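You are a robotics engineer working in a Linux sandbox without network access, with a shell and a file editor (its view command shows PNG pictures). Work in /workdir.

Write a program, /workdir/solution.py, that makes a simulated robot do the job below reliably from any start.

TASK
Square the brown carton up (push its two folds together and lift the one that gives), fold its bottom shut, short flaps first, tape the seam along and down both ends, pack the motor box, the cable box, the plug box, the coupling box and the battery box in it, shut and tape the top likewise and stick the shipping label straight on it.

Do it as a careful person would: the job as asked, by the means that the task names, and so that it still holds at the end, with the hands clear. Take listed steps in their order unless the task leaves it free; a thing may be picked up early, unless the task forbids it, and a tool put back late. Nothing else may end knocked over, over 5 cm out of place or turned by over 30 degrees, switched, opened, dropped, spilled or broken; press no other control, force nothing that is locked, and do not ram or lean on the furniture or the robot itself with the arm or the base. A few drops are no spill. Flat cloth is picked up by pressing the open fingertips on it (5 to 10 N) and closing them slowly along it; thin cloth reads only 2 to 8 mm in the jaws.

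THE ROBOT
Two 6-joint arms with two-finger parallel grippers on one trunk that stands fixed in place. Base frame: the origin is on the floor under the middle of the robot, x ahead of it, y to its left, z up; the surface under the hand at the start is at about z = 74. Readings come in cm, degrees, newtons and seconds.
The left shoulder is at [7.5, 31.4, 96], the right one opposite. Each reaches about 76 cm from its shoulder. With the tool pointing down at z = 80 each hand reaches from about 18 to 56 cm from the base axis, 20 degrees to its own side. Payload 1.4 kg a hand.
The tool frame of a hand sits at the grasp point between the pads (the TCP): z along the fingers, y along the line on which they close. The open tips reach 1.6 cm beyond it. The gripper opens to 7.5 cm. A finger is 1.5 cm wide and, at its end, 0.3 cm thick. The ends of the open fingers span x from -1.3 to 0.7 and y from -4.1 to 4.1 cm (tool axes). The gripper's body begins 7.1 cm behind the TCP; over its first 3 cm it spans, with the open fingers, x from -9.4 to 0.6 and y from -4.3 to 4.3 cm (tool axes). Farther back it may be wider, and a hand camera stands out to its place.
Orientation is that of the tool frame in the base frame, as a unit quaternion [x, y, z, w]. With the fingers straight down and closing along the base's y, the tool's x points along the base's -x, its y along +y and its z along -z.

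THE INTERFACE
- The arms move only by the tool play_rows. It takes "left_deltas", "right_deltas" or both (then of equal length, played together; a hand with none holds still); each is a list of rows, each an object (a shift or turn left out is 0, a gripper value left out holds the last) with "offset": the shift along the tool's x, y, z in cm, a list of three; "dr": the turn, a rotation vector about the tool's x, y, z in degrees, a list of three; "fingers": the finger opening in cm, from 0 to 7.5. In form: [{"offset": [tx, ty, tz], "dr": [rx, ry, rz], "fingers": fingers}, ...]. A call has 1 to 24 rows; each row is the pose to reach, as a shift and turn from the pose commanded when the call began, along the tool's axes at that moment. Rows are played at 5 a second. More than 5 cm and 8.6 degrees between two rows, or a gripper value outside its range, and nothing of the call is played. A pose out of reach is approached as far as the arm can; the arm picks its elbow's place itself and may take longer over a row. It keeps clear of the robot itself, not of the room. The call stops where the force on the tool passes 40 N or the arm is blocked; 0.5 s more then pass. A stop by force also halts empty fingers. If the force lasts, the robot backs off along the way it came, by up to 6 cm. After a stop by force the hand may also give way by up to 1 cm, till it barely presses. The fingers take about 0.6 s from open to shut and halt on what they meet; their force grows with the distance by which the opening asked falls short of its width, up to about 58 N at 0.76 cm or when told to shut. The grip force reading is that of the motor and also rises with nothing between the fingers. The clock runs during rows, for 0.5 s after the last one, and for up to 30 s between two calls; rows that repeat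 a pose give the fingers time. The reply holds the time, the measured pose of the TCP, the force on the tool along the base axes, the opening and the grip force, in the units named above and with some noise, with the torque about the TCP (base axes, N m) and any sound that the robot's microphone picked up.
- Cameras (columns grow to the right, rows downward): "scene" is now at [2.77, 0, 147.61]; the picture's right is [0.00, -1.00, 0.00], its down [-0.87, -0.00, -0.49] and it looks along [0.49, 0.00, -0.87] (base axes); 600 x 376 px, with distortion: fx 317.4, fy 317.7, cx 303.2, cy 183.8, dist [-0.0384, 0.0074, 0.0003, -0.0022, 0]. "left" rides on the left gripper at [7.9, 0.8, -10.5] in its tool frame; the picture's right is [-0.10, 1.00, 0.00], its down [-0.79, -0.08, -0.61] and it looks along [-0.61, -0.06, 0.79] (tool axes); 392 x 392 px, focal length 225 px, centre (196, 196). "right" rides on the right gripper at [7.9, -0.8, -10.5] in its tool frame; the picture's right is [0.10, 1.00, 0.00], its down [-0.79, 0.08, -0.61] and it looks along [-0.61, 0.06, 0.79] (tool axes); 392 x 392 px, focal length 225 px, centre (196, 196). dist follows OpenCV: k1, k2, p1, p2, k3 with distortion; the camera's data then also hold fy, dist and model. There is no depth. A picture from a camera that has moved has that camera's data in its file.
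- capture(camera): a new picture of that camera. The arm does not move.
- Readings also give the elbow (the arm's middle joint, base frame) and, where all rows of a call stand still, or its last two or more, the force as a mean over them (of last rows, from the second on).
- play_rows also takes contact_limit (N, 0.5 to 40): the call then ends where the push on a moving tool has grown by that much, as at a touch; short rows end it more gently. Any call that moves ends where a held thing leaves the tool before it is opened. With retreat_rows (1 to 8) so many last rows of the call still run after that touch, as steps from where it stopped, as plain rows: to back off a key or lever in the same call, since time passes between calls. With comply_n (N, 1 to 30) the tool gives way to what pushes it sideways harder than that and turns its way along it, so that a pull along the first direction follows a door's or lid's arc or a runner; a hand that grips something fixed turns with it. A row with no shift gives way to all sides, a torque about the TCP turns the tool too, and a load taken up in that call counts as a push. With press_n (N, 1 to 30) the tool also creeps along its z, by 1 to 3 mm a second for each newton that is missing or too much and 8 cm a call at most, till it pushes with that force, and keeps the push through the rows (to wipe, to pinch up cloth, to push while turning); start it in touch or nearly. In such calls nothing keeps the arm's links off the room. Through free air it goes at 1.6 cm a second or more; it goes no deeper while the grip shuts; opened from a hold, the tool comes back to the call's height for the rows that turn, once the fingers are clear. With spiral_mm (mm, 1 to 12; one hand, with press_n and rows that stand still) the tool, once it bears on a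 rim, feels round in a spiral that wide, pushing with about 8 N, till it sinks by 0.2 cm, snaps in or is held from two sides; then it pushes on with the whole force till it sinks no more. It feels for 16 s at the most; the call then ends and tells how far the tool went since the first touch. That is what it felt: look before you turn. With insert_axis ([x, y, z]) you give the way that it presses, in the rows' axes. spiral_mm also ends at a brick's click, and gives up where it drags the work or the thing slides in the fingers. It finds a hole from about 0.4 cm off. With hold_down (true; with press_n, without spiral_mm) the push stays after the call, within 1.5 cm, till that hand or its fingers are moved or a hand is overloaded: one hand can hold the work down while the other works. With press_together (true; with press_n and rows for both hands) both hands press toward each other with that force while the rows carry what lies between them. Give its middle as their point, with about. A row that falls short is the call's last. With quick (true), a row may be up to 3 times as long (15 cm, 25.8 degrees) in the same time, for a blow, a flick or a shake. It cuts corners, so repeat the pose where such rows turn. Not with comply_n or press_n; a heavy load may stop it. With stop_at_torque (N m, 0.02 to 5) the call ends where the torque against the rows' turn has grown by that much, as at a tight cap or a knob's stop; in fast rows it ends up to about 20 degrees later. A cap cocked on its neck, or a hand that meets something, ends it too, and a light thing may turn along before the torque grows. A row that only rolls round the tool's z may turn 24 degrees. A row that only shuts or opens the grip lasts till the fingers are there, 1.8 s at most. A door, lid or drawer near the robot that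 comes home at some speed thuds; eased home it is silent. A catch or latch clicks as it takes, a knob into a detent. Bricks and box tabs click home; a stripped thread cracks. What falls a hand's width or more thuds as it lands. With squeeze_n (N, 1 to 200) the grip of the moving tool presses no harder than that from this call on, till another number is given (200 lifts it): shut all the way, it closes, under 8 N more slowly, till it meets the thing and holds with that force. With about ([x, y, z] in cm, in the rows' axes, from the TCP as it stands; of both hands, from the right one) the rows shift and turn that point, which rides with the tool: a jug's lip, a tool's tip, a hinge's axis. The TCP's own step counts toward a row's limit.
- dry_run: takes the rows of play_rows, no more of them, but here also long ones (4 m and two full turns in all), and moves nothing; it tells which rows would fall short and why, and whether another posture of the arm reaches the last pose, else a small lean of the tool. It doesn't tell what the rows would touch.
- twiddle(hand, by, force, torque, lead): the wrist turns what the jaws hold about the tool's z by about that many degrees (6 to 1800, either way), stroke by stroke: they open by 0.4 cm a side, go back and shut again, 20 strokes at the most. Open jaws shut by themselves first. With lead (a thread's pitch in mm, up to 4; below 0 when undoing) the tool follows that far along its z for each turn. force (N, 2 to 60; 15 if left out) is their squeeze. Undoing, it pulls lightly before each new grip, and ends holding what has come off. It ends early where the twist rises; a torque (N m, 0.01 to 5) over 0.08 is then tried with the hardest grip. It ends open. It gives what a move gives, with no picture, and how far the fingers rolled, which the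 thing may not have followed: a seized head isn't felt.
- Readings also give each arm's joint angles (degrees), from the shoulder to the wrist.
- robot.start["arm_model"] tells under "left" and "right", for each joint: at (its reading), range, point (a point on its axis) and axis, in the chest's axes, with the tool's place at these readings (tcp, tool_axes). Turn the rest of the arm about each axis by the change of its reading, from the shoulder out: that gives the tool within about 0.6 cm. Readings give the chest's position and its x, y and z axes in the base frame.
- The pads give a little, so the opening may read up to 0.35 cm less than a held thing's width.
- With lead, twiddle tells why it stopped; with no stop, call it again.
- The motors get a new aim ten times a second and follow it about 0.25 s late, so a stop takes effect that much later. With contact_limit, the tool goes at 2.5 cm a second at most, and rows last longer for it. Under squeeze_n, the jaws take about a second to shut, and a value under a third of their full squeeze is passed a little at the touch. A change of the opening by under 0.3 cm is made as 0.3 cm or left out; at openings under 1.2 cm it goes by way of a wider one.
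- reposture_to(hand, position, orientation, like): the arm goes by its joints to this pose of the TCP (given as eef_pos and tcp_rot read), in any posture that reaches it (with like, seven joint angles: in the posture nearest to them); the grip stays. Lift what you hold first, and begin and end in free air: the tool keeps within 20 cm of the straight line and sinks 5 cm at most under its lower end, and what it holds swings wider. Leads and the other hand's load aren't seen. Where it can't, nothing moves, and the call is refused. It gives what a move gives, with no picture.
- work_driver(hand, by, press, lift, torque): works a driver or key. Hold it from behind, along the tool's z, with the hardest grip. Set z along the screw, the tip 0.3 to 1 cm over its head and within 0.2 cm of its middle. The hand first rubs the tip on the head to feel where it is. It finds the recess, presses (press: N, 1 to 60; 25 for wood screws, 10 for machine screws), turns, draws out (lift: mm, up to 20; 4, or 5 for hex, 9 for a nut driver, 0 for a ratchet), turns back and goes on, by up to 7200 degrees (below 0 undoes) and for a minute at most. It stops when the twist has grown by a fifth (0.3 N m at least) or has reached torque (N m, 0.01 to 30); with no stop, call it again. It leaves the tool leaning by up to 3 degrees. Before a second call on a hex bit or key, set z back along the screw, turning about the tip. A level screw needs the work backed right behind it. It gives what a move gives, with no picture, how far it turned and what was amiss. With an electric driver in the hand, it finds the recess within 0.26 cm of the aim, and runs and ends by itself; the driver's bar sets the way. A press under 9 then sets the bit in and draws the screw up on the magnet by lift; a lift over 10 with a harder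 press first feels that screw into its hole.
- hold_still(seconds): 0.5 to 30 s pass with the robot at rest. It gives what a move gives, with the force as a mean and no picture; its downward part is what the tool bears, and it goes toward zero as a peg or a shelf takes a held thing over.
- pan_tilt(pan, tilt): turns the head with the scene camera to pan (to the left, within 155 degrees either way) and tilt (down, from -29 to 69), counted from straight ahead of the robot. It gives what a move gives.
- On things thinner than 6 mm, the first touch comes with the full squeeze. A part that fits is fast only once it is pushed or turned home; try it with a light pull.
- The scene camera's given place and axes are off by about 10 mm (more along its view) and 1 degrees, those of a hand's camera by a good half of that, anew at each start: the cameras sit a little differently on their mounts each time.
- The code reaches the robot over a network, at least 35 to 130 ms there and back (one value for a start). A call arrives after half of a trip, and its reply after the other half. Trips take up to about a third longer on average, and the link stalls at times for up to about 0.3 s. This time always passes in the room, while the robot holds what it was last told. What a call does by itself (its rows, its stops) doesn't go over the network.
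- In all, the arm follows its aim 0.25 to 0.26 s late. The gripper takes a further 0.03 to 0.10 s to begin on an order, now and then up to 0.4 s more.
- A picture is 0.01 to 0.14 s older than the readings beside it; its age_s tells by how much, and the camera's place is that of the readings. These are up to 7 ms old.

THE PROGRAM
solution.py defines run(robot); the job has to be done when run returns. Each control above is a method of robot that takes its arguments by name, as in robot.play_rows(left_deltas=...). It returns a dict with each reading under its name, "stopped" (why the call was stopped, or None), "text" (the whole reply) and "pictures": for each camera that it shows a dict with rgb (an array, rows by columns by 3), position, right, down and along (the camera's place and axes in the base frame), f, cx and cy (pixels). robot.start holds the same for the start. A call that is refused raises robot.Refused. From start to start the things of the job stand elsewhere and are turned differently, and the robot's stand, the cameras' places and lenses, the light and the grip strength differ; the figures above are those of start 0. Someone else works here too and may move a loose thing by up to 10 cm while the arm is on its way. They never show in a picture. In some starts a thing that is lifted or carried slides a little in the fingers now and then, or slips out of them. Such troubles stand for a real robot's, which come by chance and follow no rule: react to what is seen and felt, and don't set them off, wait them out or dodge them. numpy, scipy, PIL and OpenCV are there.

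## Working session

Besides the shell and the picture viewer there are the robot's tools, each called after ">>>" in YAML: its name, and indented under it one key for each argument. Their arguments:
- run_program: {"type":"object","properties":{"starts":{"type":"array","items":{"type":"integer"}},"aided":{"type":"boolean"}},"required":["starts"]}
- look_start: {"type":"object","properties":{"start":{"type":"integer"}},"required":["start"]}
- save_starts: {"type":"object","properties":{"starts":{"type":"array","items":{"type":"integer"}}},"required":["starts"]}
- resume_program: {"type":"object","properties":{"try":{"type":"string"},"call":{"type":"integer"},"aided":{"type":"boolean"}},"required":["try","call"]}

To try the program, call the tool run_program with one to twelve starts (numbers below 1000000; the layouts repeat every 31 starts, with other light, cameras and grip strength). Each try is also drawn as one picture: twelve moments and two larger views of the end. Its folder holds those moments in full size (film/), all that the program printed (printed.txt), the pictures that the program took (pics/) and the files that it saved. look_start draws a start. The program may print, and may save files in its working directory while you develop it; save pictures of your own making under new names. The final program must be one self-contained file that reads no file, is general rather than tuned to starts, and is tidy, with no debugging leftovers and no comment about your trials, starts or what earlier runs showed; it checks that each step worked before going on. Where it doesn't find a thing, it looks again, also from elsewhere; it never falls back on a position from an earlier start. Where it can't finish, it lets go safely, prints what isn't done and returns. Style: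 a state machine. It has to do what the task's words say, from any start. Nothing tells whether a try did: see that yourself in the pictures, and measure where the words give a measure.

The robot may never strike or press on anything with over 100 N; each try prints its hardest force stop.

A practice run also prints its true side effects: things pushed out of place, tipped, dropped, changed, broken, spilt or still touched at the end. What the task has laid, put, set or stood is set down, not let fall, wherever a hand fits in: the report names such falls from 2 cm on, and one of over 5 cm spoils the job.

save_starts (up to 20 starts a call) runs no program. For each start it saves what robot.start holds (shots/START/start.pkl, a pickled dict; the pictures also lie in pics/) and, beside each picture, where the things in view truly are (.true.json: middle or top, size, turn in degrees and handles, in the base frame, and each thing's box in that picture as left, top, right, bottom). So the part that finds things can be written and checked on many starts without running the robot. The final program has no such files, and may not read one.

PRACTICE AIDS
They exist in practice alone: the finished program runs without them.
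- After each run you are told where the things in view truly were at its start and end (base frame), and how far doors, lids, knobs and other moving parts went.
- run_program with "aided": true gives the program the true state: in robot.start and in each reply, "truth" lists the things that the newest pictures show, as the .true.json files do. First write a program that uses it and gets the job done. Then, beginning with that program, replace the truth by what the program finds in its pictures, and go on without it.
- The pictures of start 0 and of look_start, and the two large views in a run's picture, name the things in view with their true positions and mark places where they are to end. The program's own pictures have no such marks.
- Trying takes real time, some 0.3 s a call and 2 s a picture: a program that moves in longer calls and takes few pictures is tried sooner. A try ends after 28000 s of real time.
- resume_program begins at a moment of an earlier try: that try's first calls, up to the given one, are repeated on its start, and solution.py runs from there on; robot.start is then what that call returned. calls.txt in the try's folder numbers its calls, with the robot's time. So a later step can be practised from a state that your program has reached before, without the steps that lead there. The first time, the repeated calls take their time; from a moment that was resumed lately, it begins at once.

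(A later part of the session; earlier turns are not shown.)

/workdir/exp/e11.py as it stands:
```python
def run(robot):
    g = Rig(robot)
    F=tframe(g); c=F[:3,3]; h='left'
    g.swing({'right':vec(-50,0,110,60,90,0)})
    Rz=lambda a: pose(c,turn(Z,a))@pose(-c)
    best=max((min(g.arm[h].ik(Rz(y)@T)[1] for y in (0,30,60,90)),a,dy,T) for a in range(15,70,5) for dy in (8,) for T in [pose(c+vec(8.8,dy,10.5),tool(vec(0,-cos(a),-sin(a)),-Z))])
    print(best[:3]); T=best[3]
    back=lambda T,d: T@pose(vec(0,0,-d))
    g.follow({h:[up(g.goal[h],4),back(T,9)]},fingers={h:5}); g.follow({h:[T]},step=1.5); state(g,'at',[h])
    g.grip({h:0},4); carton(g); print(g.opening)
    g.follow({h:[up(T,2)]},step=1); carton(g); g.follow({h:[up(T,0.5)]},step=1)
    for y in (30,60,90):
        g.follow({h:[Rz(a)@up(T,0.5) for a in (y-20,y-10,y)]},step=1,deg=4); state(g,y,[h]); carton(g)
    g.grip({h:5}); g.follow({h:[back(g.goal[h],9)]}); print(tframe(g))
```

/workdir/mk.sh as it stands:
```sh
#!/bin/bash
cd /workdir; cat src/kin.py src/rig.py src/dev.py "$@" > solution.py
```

>>> resume_program:
  try: "runs/026_start48"
  call: 46
  aided: true

```text
start 48: the program crashed; ended at 68 s after 2 calls; force stops 0; side effects: none; picture: runs/027_start48/film.png
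truly, at the start (base frame, cm): brown carton middle [39.0, 8.5, 74.2], turned -90.0 degrees; motor box middle [26.4, 36.3, 76.1], turned -177.0 degrees; brown carton inside top [34.5, 8.5, 82.8], turned -90.0 degrees; cable box middle [61.4, 12.4, 75.8], turned 146.0 degrees; plug box middle [38.8, 33.5, 75.6], turned -85.0 degrees; coupling box middle [60.5, 40.1, 76.0], turned -95.0 degrees; battery box middle [65.4, 28.4, 75.3], turned -27.0 degrees; shipping label middle [64.5, -33.0, 81.5], turned -90.0 degrees; brown carton back bottom flap middle [29.6, -8.5, 75.2], turned to 0.0 degrees (shut 90.0, open 0.0); brown carton front bottom flap middle [29.6, 8.5, 74.2], turned to 0.0 degrees (shut 90.0, open 0.0); brown carton left bottom flap middle [30.0, 12.0, 74.9], turned to 0.0 degrees (shut 90.0, open 0.0); brown carton back wall middle [39.0, -8.5, 75.2], turned to 178.0 degrees (shut 90.0, open 0.0); brown carton left wall middle [39.0, 12.0, 74.9], turned to 2.0 degrees (shut 90.0, open 0.0); brown carton left top flap middle [48.0, 12.0, 74.9], turned to 0.0 degrees (shut 90.0, open 0.0); brown carton back top flap middle [48.4, -8.5, 75.2], turned to 0.0 degrees (shut 90.0, open 0.0); brown carton front top flap middle [48.4, 8.5, 74.2], turned to 0.0 degrees (shut 90.0, open 0.0)
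truly, at the end (base frame, cm): brown carton middle [35.1, -0.1, 87.6], turned -89.0 degrees; motor box middle [26.4, 36.3, 76.1], turned -177.0 degrees; brown carton inside top [43.8, 0.1, 92.1], turned -89.0 degrees; cable box middle [61.4, 12.4, 75.8], turned 146.0 degrees; plug box middle [38.8, 33.5, 75.6], turned -85.0 degrees; coupling box middle [60.5, 40.1, 76.0], turned -95.0 degrees; battery box middle [65.4, 28.4, 75.3], turned -27.0 degrees; shipping label middle [64.5, -33.0, 81.5], turned -90.0 degrees; brown carton left bottom flap middle [43.5, 7.6, 92.8], turned to 84.3 degrees (shut 90.0, open 0.0); brown carton left wall middle [43.6, 11.9, 87.6], turned to 87.8 degrees (shut 90.0, open 0.0); brown carton front bottom flap middle [35.0, -0.1, 97.0], turned to -1.5 degrees (shut 90.0, open 0.0); brown carton back bottom flap middle [52.6, -0.4, 97.0], turned to -1.5 degrees (shut 90.0, open 0.0); brown carton back wall middle [52.5, -0.4, 87.6], turned to 92.2 degrees (shut 90.0, open 0.0); brown carton right bottom flap middle [44.1, -8.2, 92.9], turned to 82.5 degrees (shut 90.0, open 0.0); brown carton left top flap middle [43.6, 11.9, 78.7], turned to -0.0 degrees (shut 90.0, open 0.0); brown carton front top flap middle [35.1, -0.1, 78.3], turned to -0.1 degrees (shut 90.0, open 0.0)
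truly, parts that move: brown carton back bottom flap turns from 90 (shut) to 0 (open) degrees: 0 at the start, -1.5 to 0 on the way, -1.5 at the end; brown carton front bottom flap turns from 90 (shut) to 0 (open) degrees: 0 at the start, -1.5 to 0.1 on the way, -1.5 at the end; brown carton left bottom flap turns from 90 (shut) to 0 (open) degrees: 0 at the start, 0 to 145.2 on the way, 84.3 at the end; brown carton back wall turns from 90 (shut) to 0 (open) degrees: 178 at the start, 92.2 to 178 on the way, 92.2 at the end; brown carton left wall turns from 90 (shut) to 0 (open) degrees: 2 at the start, 2 to 87.8 on the way, 87.8 at the end; brown carton left top flap turns from 90 (shut) to 0 (open) degrees: 0 at the start, 0 to 0 on the way, -0 at the end; brown carton back top flap turns from 90 (shut) to 0 (open) degrees: 0 at the start, 0 to 0 on the way, 0 at the end; brown carton front top flap turns from 90 (shut) to 0 (open) degrees: 0 at the start, -0.1 to 0 on the way, -0.1 at the end
     front [35.1, -0.1, 87.6] yaw -89.0 tilt 90; in [43.8, 0.1, 92.1] -89.0; bw=92 lw=88 rw=88 bbf=-2 fbf=-2 lbf=84 rbf=82 ltf=-0
(np.float64(27.570249388238494), 30, 8)
Traceback (most recent call last):
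  File "solution.py", line 476, in run
    g.follow({h:[up(g.goal[h],4),back(T,9)]},fingers={h:5}); g.follow({h:[T]},step=1.5); state(g,'at',[h])
    ~~~~~~~~^^^^^^^^^^^^^^^^^^^^^^^^^^^^^^^^^^^^^^^^^^^^^^^
  File "solution.py", line 276, in follow
    angles[h].append(self.solve(h, blend(last[h][0], ends[h][0], t)))
                     ~~~~~~~~~~^^^^^^^^^^^^^^^^^^^^^^^^^^^^^^^^^^^^^
  File "solution.py", line 262, in solve
    raise Trouble("the %s hand cannot reach %s" % (hand, T[:3, 3].round()))
<run_path>.Trouble: the left hand cannot reach [ 53.  16. 103.]
```

```bash
cd /workdir && sed -i 's/g.follow({h:\[up(g.goal\[h\],4),back(T,9)\]},fingers={h:5})/g.follow({h:[pose(9*Y)@g.goal[h]]}); goto(g,{h:5},left=back(T,11))/' exp/e11.py && ./mk.sh exp/sq.py exp/e11.py
```

```text
(no output)
```

>>> resume_program:
  try: "runs/026_start48"
  call: 46
  aided: true

```text
start 48: the program crashed; ended at 69 s after 3 calls; force stops 0; side effects: none; picture: runs/028_start48/film.png
truly, at the start (base frame, cm): brown carton middle [39.0, 8.5, 74.2], turned -90.0 degrees; motor box middle [26.4, 36.3, 76.1], turned -177.0 degrees; brown carton inside top [34.5, 8.5, 82.8], turned -90.0 degrees; cable box middle [61.4, 12.4, 75.8], turned 146.0 degrees; plug box middle [38.8, 33.5, 75.6], turned -85.0 degrees; coupling box middle [60.5, 40.1, 76.0], turned -95.0 degrees; battery box middle [65.4, 28.4, 75.3], turned -27.0 degrees; shipping label middle [64.5, -33.0, 81.5], turned -90.0 degrees; brown carton back bottom flap middle [29.6, -8.5, 75.2], turned to 0.0 degrees (shut 90.0, open 0.0); brown carton front bottom flap middle [29.6, 8.5, 74.2], turned to 0.0 degrees (shut 90.0, open 0.0); brown carton left bottom flap middle [30.0, 12.0,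 74.9], turned to 0.0 degrees (shut 90.0, open 0.0); brown carton back wall middle [39.0, -8.5, 75.2], turned to 178.0 degrees (shut 90.0, open 0.0); brown carton left wall middle [39.0, 12.0, 74.9], turned to 2.0 degrees (shut 90.0, open 0.0); brown carton left top flap middle [48.0, 12.0, 74.9], turned to 0.0 degrees (shut 90.0, open 0.0); brown carton back top flap middle [48.4, -8.5, 75.2], turned to 0.0 degrees (shut 90.0, open 0.0); brown carton front top flap middle [48.4, 8.5, 74.2], turned to 0.0 degrees (shut 90.0, open 0.0)
truly, at the end (base frame, cm): brown carton middle [35.1, -0.1, 87.6], turned -89.0 degrees; motor box middle [26.4, 36.3, 76.1], turned -177.0 degrees; brown carton inside top [43.8, 0.1, 92.1], turned -89.0 degrees; cable box middle [61.4, 12.4, 75.8], turned 146.0 degrees; plug box middle [38.8, 33.5, 75.6], turned -85.0 degrees; coupling box middle [60.5, 40.1, 76.0], turned -95.0 degrees; battery box middle [65.4, 28.4, 75.3], turned -27.0 degrees; shipping label middle [64.5, -33.0, 81.5], turned -90.0 degrees; brown carton left wall middle [43.6, 11.9, 87.6], turned to 87.8 degrees (shut 90.0, open 0.0); brown carton left bottom flap middle [43.5, 7.6, 92.8], turned to 84.3 degrees (shut 90.0, open 0.0); brown carton front bottom flap middle [35.0, -0.1, 97.0], turned to -1.5 degrees (shut 90.0, open 0.0); brown carton back bottom flap middle [52.6, -0.4, 97.0], turned to -1.5 degrees (shut 90.0, open 0.0); brown carton back wall middle [52.5, -0.4, 87.6], turned to 92.2 degrees (shut 90.0, open 0.0); brown carton right bottom flap middle [44.1, -8.2, 92.9], turned to 82.5 degrees (shut 90.0, open 0.0); brown carton front top flap middle [35.1, -0.1, 78.3], turned to -0.1 degrees (shut 90.0, open 0.0); brown carton back top flap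 middle [52.3, -0.4, 78.3], turned to 2.2 degrees (shut 90.0, open 0.0)
truly, parts that move: brown carton back bottom flap turns from 90 (shut) to 0 (open) degrees: 0 at the start, -1.5 to 0 on the way, -1.5 at the end; brown carton front bottom flap turns from 90 (shut) to 0 (open) degrees: 0 at the start, -1.5 to 0 on the way, -1.5 at the end; brown carton left bottom flap turns from 90 (shut) to 0 (open) degrees: 0 at the start, 0 to 84.3 on the way, 84.3 at the end; brown carton back wall turns from 90 (shut) to 0 (open) degrees: 178 at the start, 92.2 to 178 on the way, 92.2 at the end; brown carton left wall turns from 90 (shut) to 0 (open) degrees: 2 at the start, 2 to 87.8 on the way, 87.8 at the end; brown carton left top flap turns from 90 (shut) to 0 (open) degrees: 0 at the start, 0 to 0 on the way, 0 at the end; brown carton back top flap turns from 90 (shut) to 0 (open) degrees: 0 at the start, 0 to 2.2 on the way, 2.2 at the end; brown carton front top flap turns from 90 (shut) to 0 (open) degrees: 0 at the start, -0.1 to 0 on the way, -0.1 at the end
     front [35.1, -0.1, 87.6] yaw -89.0 tilt 90; in [43.8, 0.1, 92.1] -89.0; bw=92 lw=88 rw=88 bbf=-2 fbf=-2 lbf=84 rbf=82 ftf=-0
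(np.float64(27.6077750693603), 30, 8)
Traceback (most recent call last):
  File "solution.py", line 476, in run
    g.follow({h:[pose(9*Y)@g.goal[h]]}); goto(g,{h:5},left=back(T,11)); g.follow({h:[T]},step=1.5); state(g,'at',[h])
                                         ~~~~^^^^^^^^^^^^^^^^^^^^^^^^^
  File "solution.py", line 357, in goto
    return g.swing({h: g.solve(h,t) for h,t in T.items()}, fingers)
                       ~~~~~~~^^^^^
  File "solution.py", line 262, in solve
    raise Trouble("the %s hand cannot reach %s" % (hand, T[:3, 3].round()))
<run_path>.Trouble: the left hand cannot reach [ 53.  17. 104.]
```

```bash
cd /workdir && ls && cat mk.sh && cat src/kin.py
```

```text
an1.py
exp
layouts.py
mk.sh
montage.py
pics
runs
s2.py
search1.py
shots
solution.py
src
start0
tools.py
view
#!/bin/bash
cd /workdir; cat src/kin.py src/rig.py src/dev.py "$@" > solution.py
import math
import numpy as np
import cv2
from scipy.spatial.transform import Rotation as Rot
from scipy.optimize import least_squares

X, Y, Z = np.eye(3)
HANDS = ("left", "right")


def vec(*a):
    return np.array(a, float)


def unit(v):
    v = np.asarray(v, float)
    return v / (np.linalg.norm(v) + 1e-12)


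def turn(axis, deg):
    """Rotation matrix about an axis."""
    return cv2.Rodrigues(unit(axis) * math.radians(deg))[0]


def rotvec(R):
    """Rotation vector of a matrix, in degrees."""
    return Rot.from_matrix(R).as_rotvec(degrees=True)


def pose(p, R=np.eye(3)):
    T = np.eye(4)
    T[:3, :3], T[:3, 3] = R, p
    return T


def inv(T):
    return pose(-T[:3, :3].T @ T[:3, 3], T[:3, :3].T)


def apply(T, p):
    return np.asarray(p, float) @ T[:3, :3].T + T[:3, 3]


def tool(along, cam):
    """Tool axes with the fingers along `along` and the camera's side toward `cam`."""
    z = unit(along)
    x = unit(np.asarray(cam, float) - z * np.dot(cam, z))
    return np.column_stack([x, np.cross(z, x), z])


def blend(A, B, t):
    w = rotvec(A[:3, :3].T @ B[:3, :3])
    return pose(A[:3, 3] * (1 - t) + B[:3, 3] * t, A[:3, :3] @ turn(w, np.linalg.norm(w) * t))


def gap(A, B):
    """Distance (cm) and angle (degrees) between two poses."""
    return np.linalg.norm(A[:3, 3] - B[:3, 3]), np.linalg.norm(rotvec(A[:3, :3].T @ B[:3, :3]))


class Arm:
    """Closed-form kinematics of one arm, measured from the robot's own arm model.

    Angles: base yaw, shoulder, elbow, wrist pitch, wrist yaw, wrist roll."""
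    USED = [0, 1, 3, 4, 5, 6]

    def __init__(self, model, chest):
        at, point, axis = (np.array(model[k], float)[self.USED] for k in ("at", "point", "axis"))
        self.lo, self.hi = np.array(model["range"], float)[self.USED].T
        self.sign = np.sign(axis[0, 2])
        self.base = vec(*point[0, :2], point[1, 2]) + chest
        self.offset = np.linalg.norm((point[1] - point[0])[:2])
        self.upper = np.linalg.norm(point[2] - point[1])
        self.fore = np.linalg.norm(point[3] - point[2])
        self.bend = math.degrees(math.acos((point[2] - point[1]) @ (point[3] - point[2]) / self.upper / self.fore)) - at[2]
        link = np.cross(axis[3], axis[4]) * self.sign
        self.neck = abs((point[4] - point[3]) @ link)
        wrist = point[4] - axis[4] * ((point[4] - point[3]) @ axis[4])
        self.wrist = np.array(model["tool_axes"], float) @ (wrist - model["tcp"])

    def joints(self, q):
        """Places of the shoulder, the elbow, the wrist's pitch joint and its centre."""
        yaw = math.radians(self.sign * q[0])
        out = vec(math.cos(yaw), math.sin(yaw), 0)
        points = [self.base + out * self.offset]
        for length, deg in ((self.upper, q[1]), (self.fore, q[1] + q[2] + self.bend), (self.neck, q[1] + q[2] + q[3])):
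            points.append(points[-1] + length * (math.sin(math.radians(deg)) * out + math.cos(math.radians(deg)) * Z))
        return np.array(points)

    def fk(self, q):
        R = (turn(Z, self.sign * q[0]) @ turn(Y, q[1] + q[2] + q[3])
             @ turn(X, self.sign * (q[4] - 90)) @ turn(Z, self.sign * q[5]))
        return pose(self.joints(q)[3] - R @ self.wrist, R)

    def torques(self, q, point, force):
        """Joint torques (N m) with which the arm puts this force on a point that rides with the tool."""
        shoulder, elbow, pitch, centre = self.joints(q)
        R = turn(Z, self.sign * q[0])
        axes = [self.sign * Z] + [R[:, 1]] * 3 + [self.sign * R @ turn(Y, q[1] + q[2] + q[3])[:, 0], self.sign * self.fk(q)[:3, 2]]
        arms = point - np.array([self.base, shoulder, elbow, pitch, centre, centre])
        return (np.cross(arms, force) * axes).sum(1) / 100

    def ik(self, T):
        """Joint angles for the pose T and their least distance to a limit (degrees; below 0 out of reach)."""
        R = T[:3, :3]
        w = T[:3, 3] + R @ self.wrist - self.base
        yaw = math.atan2(w[1], w[0])
        c, s = math.cos(yaw), math.sin(yaw)
        M = np.array([[c, s, 0], [-s, c, 0], [0, 0, 1]]) @ R
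        pitch = math.atan2(M[0, 2], M[2, 2])
        if pitch < -0.5:
            pitch += 2 * math.pi
        swing = -math.asin(max(-1.0, min(1.0, M[1, 2])))
        roll = math.atan2(M[1, 0], M[1, 1])
        r = math.hypot(w[0], w[1]) - self.offset - self.neck * math.sin(pitch)
        h = w[2] - self.neck * math.cos(pitch)
        cos = (r * r + h * h - self.upper ** 2 - self.fore ** 2) / (2 * self.upper * self.fore)
        elbow = math.acos(max(-1.0, min(1.0, cos)))
        shoulder = math.atan2(r, h) - math.atan2(self.fore * math.sin(elbow), self.upper + self.fore * math.cos(elbow))
        q = np.degrees([self.sign * yaw, shoulder, elbow, pitch - shoulder - elbow, self.sign * swing, self.sign * roll])
        q += (0, 0, -self.bend, self.bend, 90, 0)
        stretch = math.degrees(elbow) - 12 if cos <= 1 else -12 - 200 * (cos - 1)
        return q, min((q - self.lo).min(), (self.hi - q).min(), stretch)
```

```bash
cd /workdir && cat src/rig.py src/dev.py
```

```text
class Camera:
    """One picture with its pinhole model."""

    def __init__(self, pic):
        self.rgb = np.ascontiguousarray(pic["rgb"])
        u, _, vt = np.linalg.svd(np.column_stack([pic["right"], pic["down"], pic["along"]]))
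        self.T = pose(pic["position"], u @ vt)
        self.f = vec(pic["f"], pic.get("fy", pic["f"]))
        self.c = vec(pic["cx"], pic["cy"]) - 0.5
        self.dist = np.array(pic.get("dist", np.zeros(5)), float)

    def project(self, p):
        q = (np.asarray(p, float) - self.T[:3, 3]) @ self.T[:3, :3]
        depth = np.maximum(q[..., 2], 0.5)
        x, y = q[..., 0] / depth, q[..., 1] / depth
        k1, k2, p1, p2, k3 = self.dist
        r2 = np.minimum(x * x + y * y, 4.0)
        k = 1 + r2 * (k1 + r2 * (k2 + r2 * k3))
        return np.stack([x * k + 2 * p1 * x * y + p2 * (r2 + 2 * x * x),
                         y * k + p1 * (r2 + 2 * y * y) + 2 * p2 * x * y], -1) * self.f + self.c

    def ray(self, px):
        px = np.asarray(px, float)
        K = np.array([[self.f[0], 0, self.c[0]], [0, self.f[1], self.c[1]], [0, 0, 1]])
        xy = cv2.undistortPoints(px.reshape(-1, 1, 2), K, self.dist).reshape(px.shape)
        return np.concatenate([xy, np.ones(px.shape[:-1] + (1,))], -1) @ self.T[:3, :3].T

    def on_level(self, px, z):
        d = self.ray(px)
        return self.T[:3, 3] + d * ((z - self.T[2, 3]) / d[..., 2:3])


class Trouble(Exception):
    """A step did not come out as it should."""


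TIP = vec(-0.3, 0, 1.6)
NONE = np.zeros(3)


def tip(p, R):
    """The tool's pose with its fingertips at p."""
    return pose(np.asarray(p, float) - R @ TIP, R)


class Rig:
    """The robot's arms, driven by poses in the base frame.

    The joints are soft, so each command leads its goal by what friction, the load and the wanted push will take."""
    STIFFNESS = np.radians([80, 80, 80, 10, 10, 10])
    FRICTION = vec(0.25, 1.25, 1.05, 1.05, 1.05, 1.0)
    SAG = vec(0, 0.15, 0.25, 0, 0, 0)

    def __init__(self, robot):
        self.robot = robot
        start = robot.start
        chest = np.array(start["chest position"], float)
        self.arm = {h: Arm(start["arm_model"][h], chest) for h in HANDS}
        self.now, self.force, self.opening = {}, {}, {}
        self.read(start)
        self.goal, self.sent = dict(self.now), dict(self.now)
        self.slack = {h: np.zeros(6) for h in HANDS}
        self.trim = {h: np.zeros(6) for h in HANDS}
        self.push = {h: NONE for h in HANDS}
        self.point = {h: TIP for h in HANDS}
        self.load = {h: (0.0, NONE) for h in HANDS}

    def read(self, reply):
        self.reply = reply
        for h in HANDS:
            if h + "_eef_pos" in reply:
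                self.now[h] = pose(reply[h + "_eef_pos"], Rot.from_quat(reply[h + "_tcp_rot"]).as_matrix())
                self.force[h] = np.array(reply.get(h + "_mean force", reply[h + "_force"]), float)
                self.opening[h] = reply[h + "_opening"]
                self.time = reply["time_s"]
        return reply

    def angles(self, hand, T=None):
        return self.arm[hand].ik(self.now[hand] if T is None else T)[0]

    def tip(self, hand):
        return apply(self.now[hand], self.point[hand])

    def lead(self, hand, q, push):
        """The joint command that holds the arm at q while it pushes with this force."""
        arm = self.arm[hand]
        T = arm.fk(q)
        weight, centre = self.load[hand]
        torque = arm.torques(q, apply(T, self.point[hand]), push) + arm.torques(q, apply(T, centre), weight * Z)
        return np.clip(q + torque / self.STIFFNESS + self.FRICTION * self.slack[hand] - self.SAG + self.trim[hand],
                       arm.lo + 0.5, arm.hi - 0.5)

    def play(self, commands, fingers=None, **options):
        """Send joint commands as rows, with rows put between where a step is too long; False if stopped."""
        rows = {h: [] for h in commands}
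        last = {h: self.angles(h, self.sent[h]) for h in commands}
        for i in range(len(next(iter(commands.values())))):
            gaps = [gap(self.arm[h].fk(last[h]), self.arm[h].fk(commands[h][i])) for h in commands]
            n = max(1, math.ceil(max(max(d / 4.6, a / 8.0) for d, a in gaps)))
            for h in commands:
                rows[h] += [self.arm[h].fk(last[h] + (commands[h][i] - last[h]) * (k + 1) / n) for k in range(n)]
                last[h] = commands[h][i]
        for i in range(0, len(next(iter(rows.values()))), 24):
            args = {}
            for h, path in rows.items():
                steps = [inv(self.sent[h]) @ T for T in path[i:i + 24]]
                grip = {"fingers": float(fingers[h])} if fingers and h in fingers else {}
                args[h + "_deltas"] = [dict(grip, offset=D[:3, 3].tolist(), dr=rotvec(D[:3, :3]).tolist()) for D in steps]
                self.sent[h] = path[i:i + 24][-1]
            reply = self.read(self.robot.play_rows(**args, **options))
            short = [k for k in reply if "out of reach" in k]
            if short or reply["stopped"]:
                print("   !", reply["stopped"], short)
                for h in rows:
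                    self.sent[h] = self.goal[h] = self.now[h]
                    self.slack[h], self.push[h] = np.zeros(6), NONE
                return False
        return True

    def run(self, angles, pushes=None, fingers=None, **options):
        """Lead the arms through these joint angles, one row each."""
        commands = {h: [] for h in angles}
        for h, path in angles.items():
            before = self.angles(h, self.goal[h])
            for i, q in enumerate(path):
                self.slack[h] = np.clip(self.slack[h] + (q - before) / 0.25, -1, 1)
                if pushes and h in pushes:
                    self.push[h] = pushes[h][i]
                commands[h].append(self.lead(h, q, self.push[h]))
                before = q
            self.goal[h] = self.arm[h].fk(before)
        return self.play(commands, fingers, **options)

    def solve(self, hand, T):
        q, margin = self.arm[hand].ik(T)
        if margin < -1:
            raise Trouble("the %s hand cannot reach %s" % (hand, T[:3, 3].round()))
        return q

    def follow(self, paths, step=3.0, deg=6.0, push=None, fingers=None, **options):
        """Go straight through way poses, the hands in time with each other. push gives a force for each pose."""
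        angles, pushes = {h: [] for h in paths}, {h: [] for h in paths}
        last = {h: (self.goal[h], self.push[h]) for h in paths}
        for i in range(len(next(iter(paths.values())))):
            ends = {h: (paths[h][i], np.broadcast_to(push[h], (len(paths[h]), 3))[i] if push and h in push else last[h][1])
                    for h in paths}
            sizes = [(*gap(last[h][0], ends[h][0]), np.linalg.norm(ends[h][1] - last[h][1])) for h in paths]
            n = max(1, math.ceil(max(max(d / step, a / deg, f / 3) for d, a, f in sizes) - 1e-6))
            for h in paths:
                for t in np.arange(1, n + 1) / n:
                    angles[h].append(self.solve(h, blend(last[h][0], ends[h][0], t)))
                    pushes[h].append(last[h][1] * (1 - t) + ends[h][1] * t)
            last = ends
        return self.run(angles, pushes, fingers, **options)

    def swing(self, goals, fingers=None, step=4.0, deg=7.0):
        """Go by the joints to these angles."""
        begin = {h: self.angles(h, self.goal[h]) for h in goals}
        n = 1
        while True:
            paths = {h: [begin[h] + (goals[h] - begin[h]) * k / n for k in range(n + 1)] for h in goals}
            gaps = [gap(self.arm[h].fk(a), self.arm[h].fk(b)) for h, p in paths.items() for a, b in zip(p, p[1:])]
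            worst = max(max(d / step, a / deg) for d, a in gaps)
            if worst <= 1:
                return self.run({h: p[1:] for h, p in paths.items()}, fingers=fingers)
            n = math.ceil(n * worst)

    def settle(self, hands, rounds=1):
        """In free air, take out what is left between the goal and the pose reached."""
        for _ in range(rounds):
            commands = {}
            for h in hands:
                q = self.angles(h, self.goal[h])
                error = q - self.angles(h)
                back = (error * self.slack[h] < 0) & (np.abs(error) > 0.3)
                self.trim[h] = self.trim[h] + np.where(back | (error * self.slack[h] >= 0), error, 0) * 0.8
                self.slack[h] = np.where(back, -np.sign(self.slack[h]), self.slack[h])
                commands[h] = [self.lead(h, q, self.push[h])] * 2
            self.play(commands)

    def grip(self, fingers, rows=2, **options):
        return self.play({h: [self.angles(h, self.sent[h])] * rows for h in fingers}, fingers, **options)

    def capture(self, name):
        reply = self.robot.capture(camera=name)
        self.truth = {t["name"]: t for t in reply.get("truth", [])}
        return Camera(reply["pictures"][name])
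import pickle, sys, time, os, glob, copy
np.set_printoptions(precision=2, suppress=True, linewidth=160)
CAM = {"left": (vec(7.9, 0.8, -10.5)), "right": vec(7.9, -0.8, -10.5)}
_init, _play = Rig.__init__, Rig.play
def _key(g):
    return np.array([g.time/1.2, *g.reply['left_eef_pos'], *g.reply['right_eef_pos']])
def mark(g, tag='', **extra):
    """checkpoint: a resume at the last play_rows call restores this state"""
    rec = dict(key=_key(g), tag=tag, state={k: copy.deepcopy(v) for k, v in g.__dict__.items() if k not in ('robot','reply','arm','now','force','opening','time','truth')})
    with open('log2.pkl', 'ab') as f: pickle.dump(rec, f)
def records(path):
    out = []
    with open(path, 'rb') as f:
        while True:
            try: out.append(pickle.load(f))
            except EOFError: return out
def play(g, *a, **k):
    ok = _play(g, *a, **k); mark(g); return ok
Rig.play = play
def init(g, robot):
    _init(g, robot)
    if g.time > 0:
        for p in sorted(glob.glob('/workdir/runs/*/log2.pkl'))[::-1][:60]:
            hit = [r for r in records(p) if np.abs(r['key'] - _key(g)).max() < 0.12]
            if hit:
                g.__dict__.update(hit[-1]['state']); mark(g); return
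        print('NO CMD RECORD')
Rig.__init__ = init

def look_pose(rig, hand, target, along, dist, up=16, low=79):
    best = None
    along = unit(along)
    ref = unit(np.cross(along, Z + 0.01 * X))
    for a in range(0, 360, 10):
        R = tool(along, turn(along, a) @ ref) @ turn(Y, up)
        T = pose(np.asarray(target) - along * dist - R @ CAM[hand], R)
        q, m = rig.arm[hand].ik(T)
        if m > 4 and T[2, 3] > low:
            cost = abs(q[5]) + abs(q[4] - 90) - 2 * min(T[2, 3], 90)
            if best is None or cost < best[0]:
                best = (cost, q, T)
    return best and best[1:]

def goto(g, fingers=None, **T):
    return g.swing({h: g.solve(h,t) for h,t in T.items()}, fingers)

def state(g, tag='', hands=HANDS):
    f=lambda v,n=1: '('+' '.join('%.*f'%(n,x) for x in v)+')'
    print(tag, 't=%.0f'%g.time, ' | '.join('%s %s e%s %.0f F%s'%(h[0], f(g.tip(h)), f(g.tip(h)-apply(g.goal[h],g.point[h])), gap(g.now[h],g.goal[h])[1], f(g.force[h],0)) for h in hands))

def carton(g, cam='scene'):
    c=g.capture(cam); T=g.truth
    s=''; P={}
    for n,t in T.items():
        if n=='brown carton': s+=' front %s yaw %s tilt %s;'%(t['centre'],t['yaw'],t['tilt'])
        elif n=='brown carton inside': s+=' in %s %s;'%(t['top'],t['yaw'])
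        elif n.startswith('brown carton'): P[''.join(w[0] for w in n.split()[2:])]=t['now']
    print('   ',s,' '.join('%s=%.0f'%(k,P[k]) for k in sorted(P,key=lambda k:(len(k),k[1],k))))
    return c

def grasp(b,u=-7,flip=False,deep=0.6):
    R=turn(Y,90-b).T@tool(-Z,X if flip else -X)
    return pose(vec(u,-1.6,0)+R[:,2]*deep,R)
ROLLER=vec(14.1,-5,0)
def gunpose(p,s,gam):
    g=math.radians(gam); u=math.cos(g)*s-math.sin(g)*Z; v=-math.sin(g)*s-math.cos(g)*Z
    R=np.column_stack([u,v,np.cross(u,v)]); return pose(p-R@ROLLER,R)
def up(T,z): return pose(vec(0,0,z))@T
def gun(g,cam='scene'):
    g.capture(cam); t=g.truth.get('red tape gun'); print('   gun',t and {k:t[k] for k in ('centre','yaw','tilt','handles')})
    return t and pose(t['centre'],turn(Z,t['yaw']))
sin=lambda d: math.sin(math.radians(d)); cos=lambda d: math.cos(math.radians(d))
def tframe(g, show=True):
    """true carton frame: x = toward the left wall, z = toward the top"""
    if show: carton(g)
    else: g.capture('scene')
    T=g.truth; B='brown carton '
    th=getattr(g,'tth',90)
    for s in ('left','right','back'):
        if B+s+' wall' in T: th=T[B+s+' wall']['now']; th=180-th if s=='back' else th
    g.tth=th
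    d=vec(-cos(th),sin(th),0); n=vec(sin(th),cos(th),0)
    W={'front':-8.5*d-0.15*Y,'back':8.5*d+0.15*Y,'left':12*X+0.17*n,'right':-12*X-0.17*n}
    a,b=[],[]
    for s,w in W.items():
        k=B+s+' wall' if s!='front' else B[:-1]
        if k in T: a.append(w); b.append(T[k]['centre'])
        for e,sg in (('top',1),('bottom',-1)):
            k=B+s+' '+e+' flap'
            if k in T: a.append(w+Z*sg*(4.7 if s in('left','right') else 5.1)); b.append(T[k]['pivot'])
    a,b=np.array(a),np.array(b,float)
    if len(a)<3: print('no walls',list(T)); return None
    R=Rot.align_vectors(b-b.mean(0),a-a.mean(0))[0].as_matrix()
    return pose(b.mean(0)-R@a.mean(0),R)
```

```bash
cd /workdir && cat exp/sq.py exp/e11.py; cat tools.py; cat layouts.py; ls runs
```

```text
def square(g, C, shift=10):
    lean=lambda a: tool(vec(0,sin(a),-cos(a)), -X)
    P = lambda y,z,a: C@tip(vec(0,y,z),lean(a))
    R = C[:3,:3]
    goto(g,{'left':0,'right':0},left=P(13.5,8,-28),right=P(-30.5,8,0))
    g.follow({'left':[P(13.5,1.5,-28)],'right':[P(-30.5,1.5,0)]},step=1.5)
    g.follow({'left':[P(13.5,0.2,-28)],'right':[P(-30.5,0.2,0)]},step=0.5,push={'left':-1*Z,'right':-1*Z})
    g.follow({'left':[P(12.3,0.2,-28)],'right':[P(-28.8,0.3,0)]},step=0.5,push={'left':R@vec(0,-4,-1),'right':R@vec(0,4,0)})
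    def at(*steps):
        L,Rr,FL,FR=[],[],[],[]
        for th,f,s,dep,rl,al,ar in steps:
            A=vec(0,12.3-rl*cos(th),0.2+rl*sin(th)); r=17-dep*(th>90); B=vec(0,-11.8-r*cos(th)-0.15*dep,r*sin(th)-dep*(th<=90)-0.3); d=R@unit(A-B)*f
            L.append(P(A[1]-s,A[2],-al)); Rr.append(P(B[1]-s,B[2],ar)); FL.append(-d-(2*Z if rl==0 else 0*Z)); FR.append(d)
        g.follow({'left':L,'right':Rr},step=1.2,deg=4,push={'left':FL,'right':FR}); state(g,th)
    at((9,10,0,0,0,28,0),(9,22,0,0,0,28,0)); carton(g)
    at((20,10,0,0,0,28,0),(32,6,0,0,0,28,0),(45,4,0,0.5,0,28,0),(60,3,0,1.5,0,28,0),(75,3,0,2.5,0,28,0)); carton(g)
    at((80,2,0,2.5,1.5,30,0),(90,2,shift,2.5,2,36,0)); carton(g)
    at((105,3,shift,3,4,52,10),(120,3,shift,3,5,62,20),(137,6,shift,3,6,68,25)); carton(g)
    g.robot.hold_still(seconds=3)
    at((120,1,shift,3,5,62,20),(100,0,shift,3,5,62,10)); carton(g)
    g.follow({'left':[pose(R@vec(0,5,2))@g.goal['left']],'right':[pose(R@vec(0,-9,0))@g.goal['right']]},step=1)

def flip(g, c, half, z0, z1, squeeze=7, to=None, rad=16, span=0):
    """c: centre xy; squeeze along y"""
    side={'left':1,'right':-1}; to=c if to is None else to
    def Q(h,p,ang,gap,p0,a,cam):
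        s=side[h]; R=turn(Y,ang+p0)@tool(vec(cos(a),-s*sin(a),0), -Z)
        return tip(p+Y*s*(half+gap),R)
    p0=vec(*c,z0); p1=vec(*to,z1)
    top=74+rad+1.5
    path=[(vec(*c,z0+2),0),(vec(*c,top-1),20),(vec(*(np.add(c,to)/2),top),50),(vec(*to,top),70),(p1+Z*1,90)]
    m,best=max((min(g.arm[h].ik(Q(h,p,an,gp,*o))[1] for h in HANDS for p,an,gp in [(p0,0,3),(p0,0,0),(p1,90,4),(p1,90,0)]+[(*x,0) for x in path]),o) for o in [(k,a,cam) for k in range(20,50,3) for a in (36,42) for cam in (1,)])
    print('flip',m,best)
    P=lambda h,p,ang,gap=0: Q(h,p,ang,gap,*best)
    goto(g,{h:span for h in HANDS},**{h:P(h,p0+4*Z,0,4) for h in HANDS})
    g.follow({h:[P(h,p0,0,3),P(h,p0,0,0)] for h in HANDS},step=1,push={h:[NONE,-side[h]*squeeze*Y] for h in HANDS}); state(g,'hold'); carton(g)
    g.follow({h:[P(h,p,an) for p,an in path] for h in HANDS},step=1.5,deg=5); state(g,'over'); carton(g)
    g.follow({h:[P(h,p1-0.3*Z,90)] for h in HANDS},step=0.5)
    g.follow({h:[P(h,p1-0.3*Z,90,0.3),P(h,p1,90,4)] for h in HANDS},step=1,push={h:NONE for h in HANDS}); state(g,'let go')
def hang(g, p0, half, top, p1, squeeze=6, a=38, spin=(60,100), show=True):
    side={'left':1,'right':-1}
    def P(h,p,ang,gap=0):
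        s=side[h]; return tip(p+Y*s*(half+gap),turn(Y,ang)@tool(vec(cos(a),-s*sin(a),0), -Z))
    def tilt(tag):
        if show: F=tframe(g,False); print(tag,'up',F[:3,2],'x',F[:3,0],'c',F[:3,3],'grip',apply(inv(F),g.tip('left')),apply(inv(F),g.tip('right')),g.tth)
    s0,s1=spin
    goto(g,{h:0 for h in HANDS},**{h:P(h,p0+3*Z,s0,3) for h in HANDS})
    g.follow({h:[P(h,p0,s0,1.5),P(h,p0,s0,0),P(h,p0,s0,0)] for h in HANDS},step=1,push={h:[NONE,NONE,-side[h]*squeeze*Y] for h in HANDS}); tilt('hold')
    for t in (0.33,0.66,1):
        p=p0+(p1-p0)*t; p[2]=p0[2]+(top-p0[2])*t
        g.follow({h:[P(h,p,s0+(s1-s0)*t)] for h in HANDS},step=1,deg=5); tilt(t)
    g.follow({h:[P(h,p1+0.3*Z,s1)] for h in HANDS},step=0.7); tilt('down')
    g.follow({h:[P(h,p1,s1,0.3),P(h,p1,s1,4)] for h in HANDS},step=1,push={h:NONE for h in HANDS}); tilt('free')
def fold2(g, c, half, zh, angles, r=6.0, tag=''):
    side={'left':1,'right':-1}
    def P(h,phi):
        s=side[h]; a=np.interp(phi,(0,90,140),(58,35,22))
        p=vec(c[0],c[1]+s*half,zh)+r*vec(0,-s*sin(phi),cos(phi))+0.3*vec(0,s*cos(phi),sin(phi))
        return tip(p,tool(vec(0,-s*sin(a),-cos(a)),s*Y))
    print(tag,[round(g.arm[h].ik(P(h,a))[1]) for h in HANDS for a in angles])
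    return P
def run(robot):
    g = Rig(robot)
    F=tframe(g); c=F[:3,3]; h='left'
    g.swing({'right':vec(-50,0,110,60,90,0)})
    Rz=lambda a: pose(c,turn(Z,a))@pose(-c)
    best=max((min(g.arm[h].ik(Rz(y)@T)[1] for y in (0,30,60,90)),a,dy,T) for a in range(15,70,5) for dy in (8,) for T in [pose(c+vec(8.8,dy,10.5),tool(vec(0,-cos(a),-sin(a)),-Z))])
    print(best[:3]); T=best[3]
    back=lambda T,d: T@pose(vec(0,0,-d))
    g.follow({h:[pose(9*Y)@g.goal[h]]}); goto(g,{h:5},left=back(T,11)); g.follow({h:[T]},step=1.5); state(g,'at',[h])
    g.grip({h:0},4); carton(g); print(g.opening)
    g.follow({h:[up(T,2)]},step=1); carton(g); g.follow({h:[up(T,0.5)]},step=1)
    for y in (30,60,90):
        g.follow({h:[Rz(a)@up(T,0.5) for a in (y-20,y-10,y)]},step=1,deg=4); state(g,y,[h]); carton(g)
    g.grip({h:5}); g.follow({h:[back(g.goal[h],9)]}); print(tframe(g))
import json, numpy as np, cv2, pickle, glob
exec(open('/workdir/src/kin.py').read()); exec(open('/workdir/src/rig.py').read())
np.set_printoptions(precision=2, suppress=True, linewidth=160)
def load(png):
    d=json.load(open(png[:-4]+'.json')); d['rgb']=cv2.imread(png)[...,::-1]; return Camera(d)
def rect(cam,F,u0,u1,v0,v1,S,grid=1):
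    vv,uu=np.mgrid[v1:v0:-1/S,u0:u1:1/S]
    uv=cam.project(apply(F,np.stack([uu,vv,0*uu],-1))).astype(np.float32)
    im=cv2.remap(np.ascontiguousarray(cam.rgb[...,::-1]),uv[...,0],uv[...,1],cv2.INTER_CUBIC)
    if grid:
        for u in np.arange(np.ceil(u0),u1,grid):
            for v in np.arange(np.ceil(v0),v1,grid):
                cv2.circle(im,(int((u-u0)*S),int((v1-v)*S)),2 if u%5==0 and v%5==0 else 1,(0,255,255) if u%5==0 and v%5==0 else (255,0,0),-1)
    return im
_st=pickle.load(open('/workdir/shots/17/start.pkl','rb'))
ARM={h:Arm(_st['arm_model'][h],np.array(_st['chest position'])) for h in HANDS}
sin=lambda d: math.sin(math.radians(d)); cos=lambda d: math.cos(math.radians(d))
import json, numpy as np, cv2, pickle
exec(open('src/kin.py').read()); exec(open('src/rig.py').read())
def truth(i):
    T={}
    for c in ['scene','left','right']:
        for t in json.load(open(f'shots/{i}/pics/000_{c}.true.json'))['things']: T[t['name']]=t
    return T
if __name__=='__main__':
    S=3.0; tiles=[]
    def px(p): return (int(220-p[1]*S), int(300-p[0]*S))
    for i in range(20):
        T=truth(i)
        cam=Camera(pickle.load(open(f'shots/{i}/start.pkl','rb'))['pictures']['scene'])
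        yy,xx=np.mgrid[0:300,0:440]
        P=np.stack([(300-yy)/S,(220-xx)/S,74+0*xx],-1)
        uv=cam.project(P).astype(np.float32)
        im=cv2.remap(cam.rgb[...,::-1],uv[...,0],uv[...,1],cv2.INTER_LINEAR)
        def rect(c,s,yaw,col):
            R=turn(Z,yaw); pts=[px(np.array(c)+R@vec(a*s[0]/2,b*s[1]/2,0)) for a,b in((1,1),(1,-1),(-1,-1),(-1,1))]
            cv2.polylines(im,[np.array(pts)],True,col,1)
        for n,t in T.items():
            if 'size' in t and 'centre' in t and n!='brown carton': rect(t['centre'],t['size'],t['yaw'],(0,255,255))
        t=T['brown carton inside']; R=turn(Z,t['yaw']); c=vec(*t['top'])+R@vec(8.5,4.45,0)
        rect(c,(41,27.1),t['yaw'],(255,255,255))
        print(i,c[:2].round(1),t['yaw']+90,[ (T[n]['centre'][:2],T[n]['yaw']) if n in T else None for n in('red tape gun','shipping label','carton leaflet')])
        for s in(1,-1): cv2.circle(im,px((6,30*s)),int(52*S),(0,0,255),1)
        cv2.putText(im,str(i),(5,20),0,0.7,(255,255,255),2)
        tiles.append(im)
    cv2.imwrite('view/a.png',np.vstack([np.hstack(tiles[k*4:k*4+4]) for k in range(5)]))
002_start1
003_start0
004_start1
005_start1
006_start17
007_start17
008_start17
009_start17
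010_start17
011_start17
012_start17
013_start17
013_start3
013_start9
014_start17
015_start17
016_start17
017_start17
018_start17
019_start17
020_start17
021_start48
022_start48
023_start48
024_start48
025_start48
026_start48
027_start48
028_start48
```

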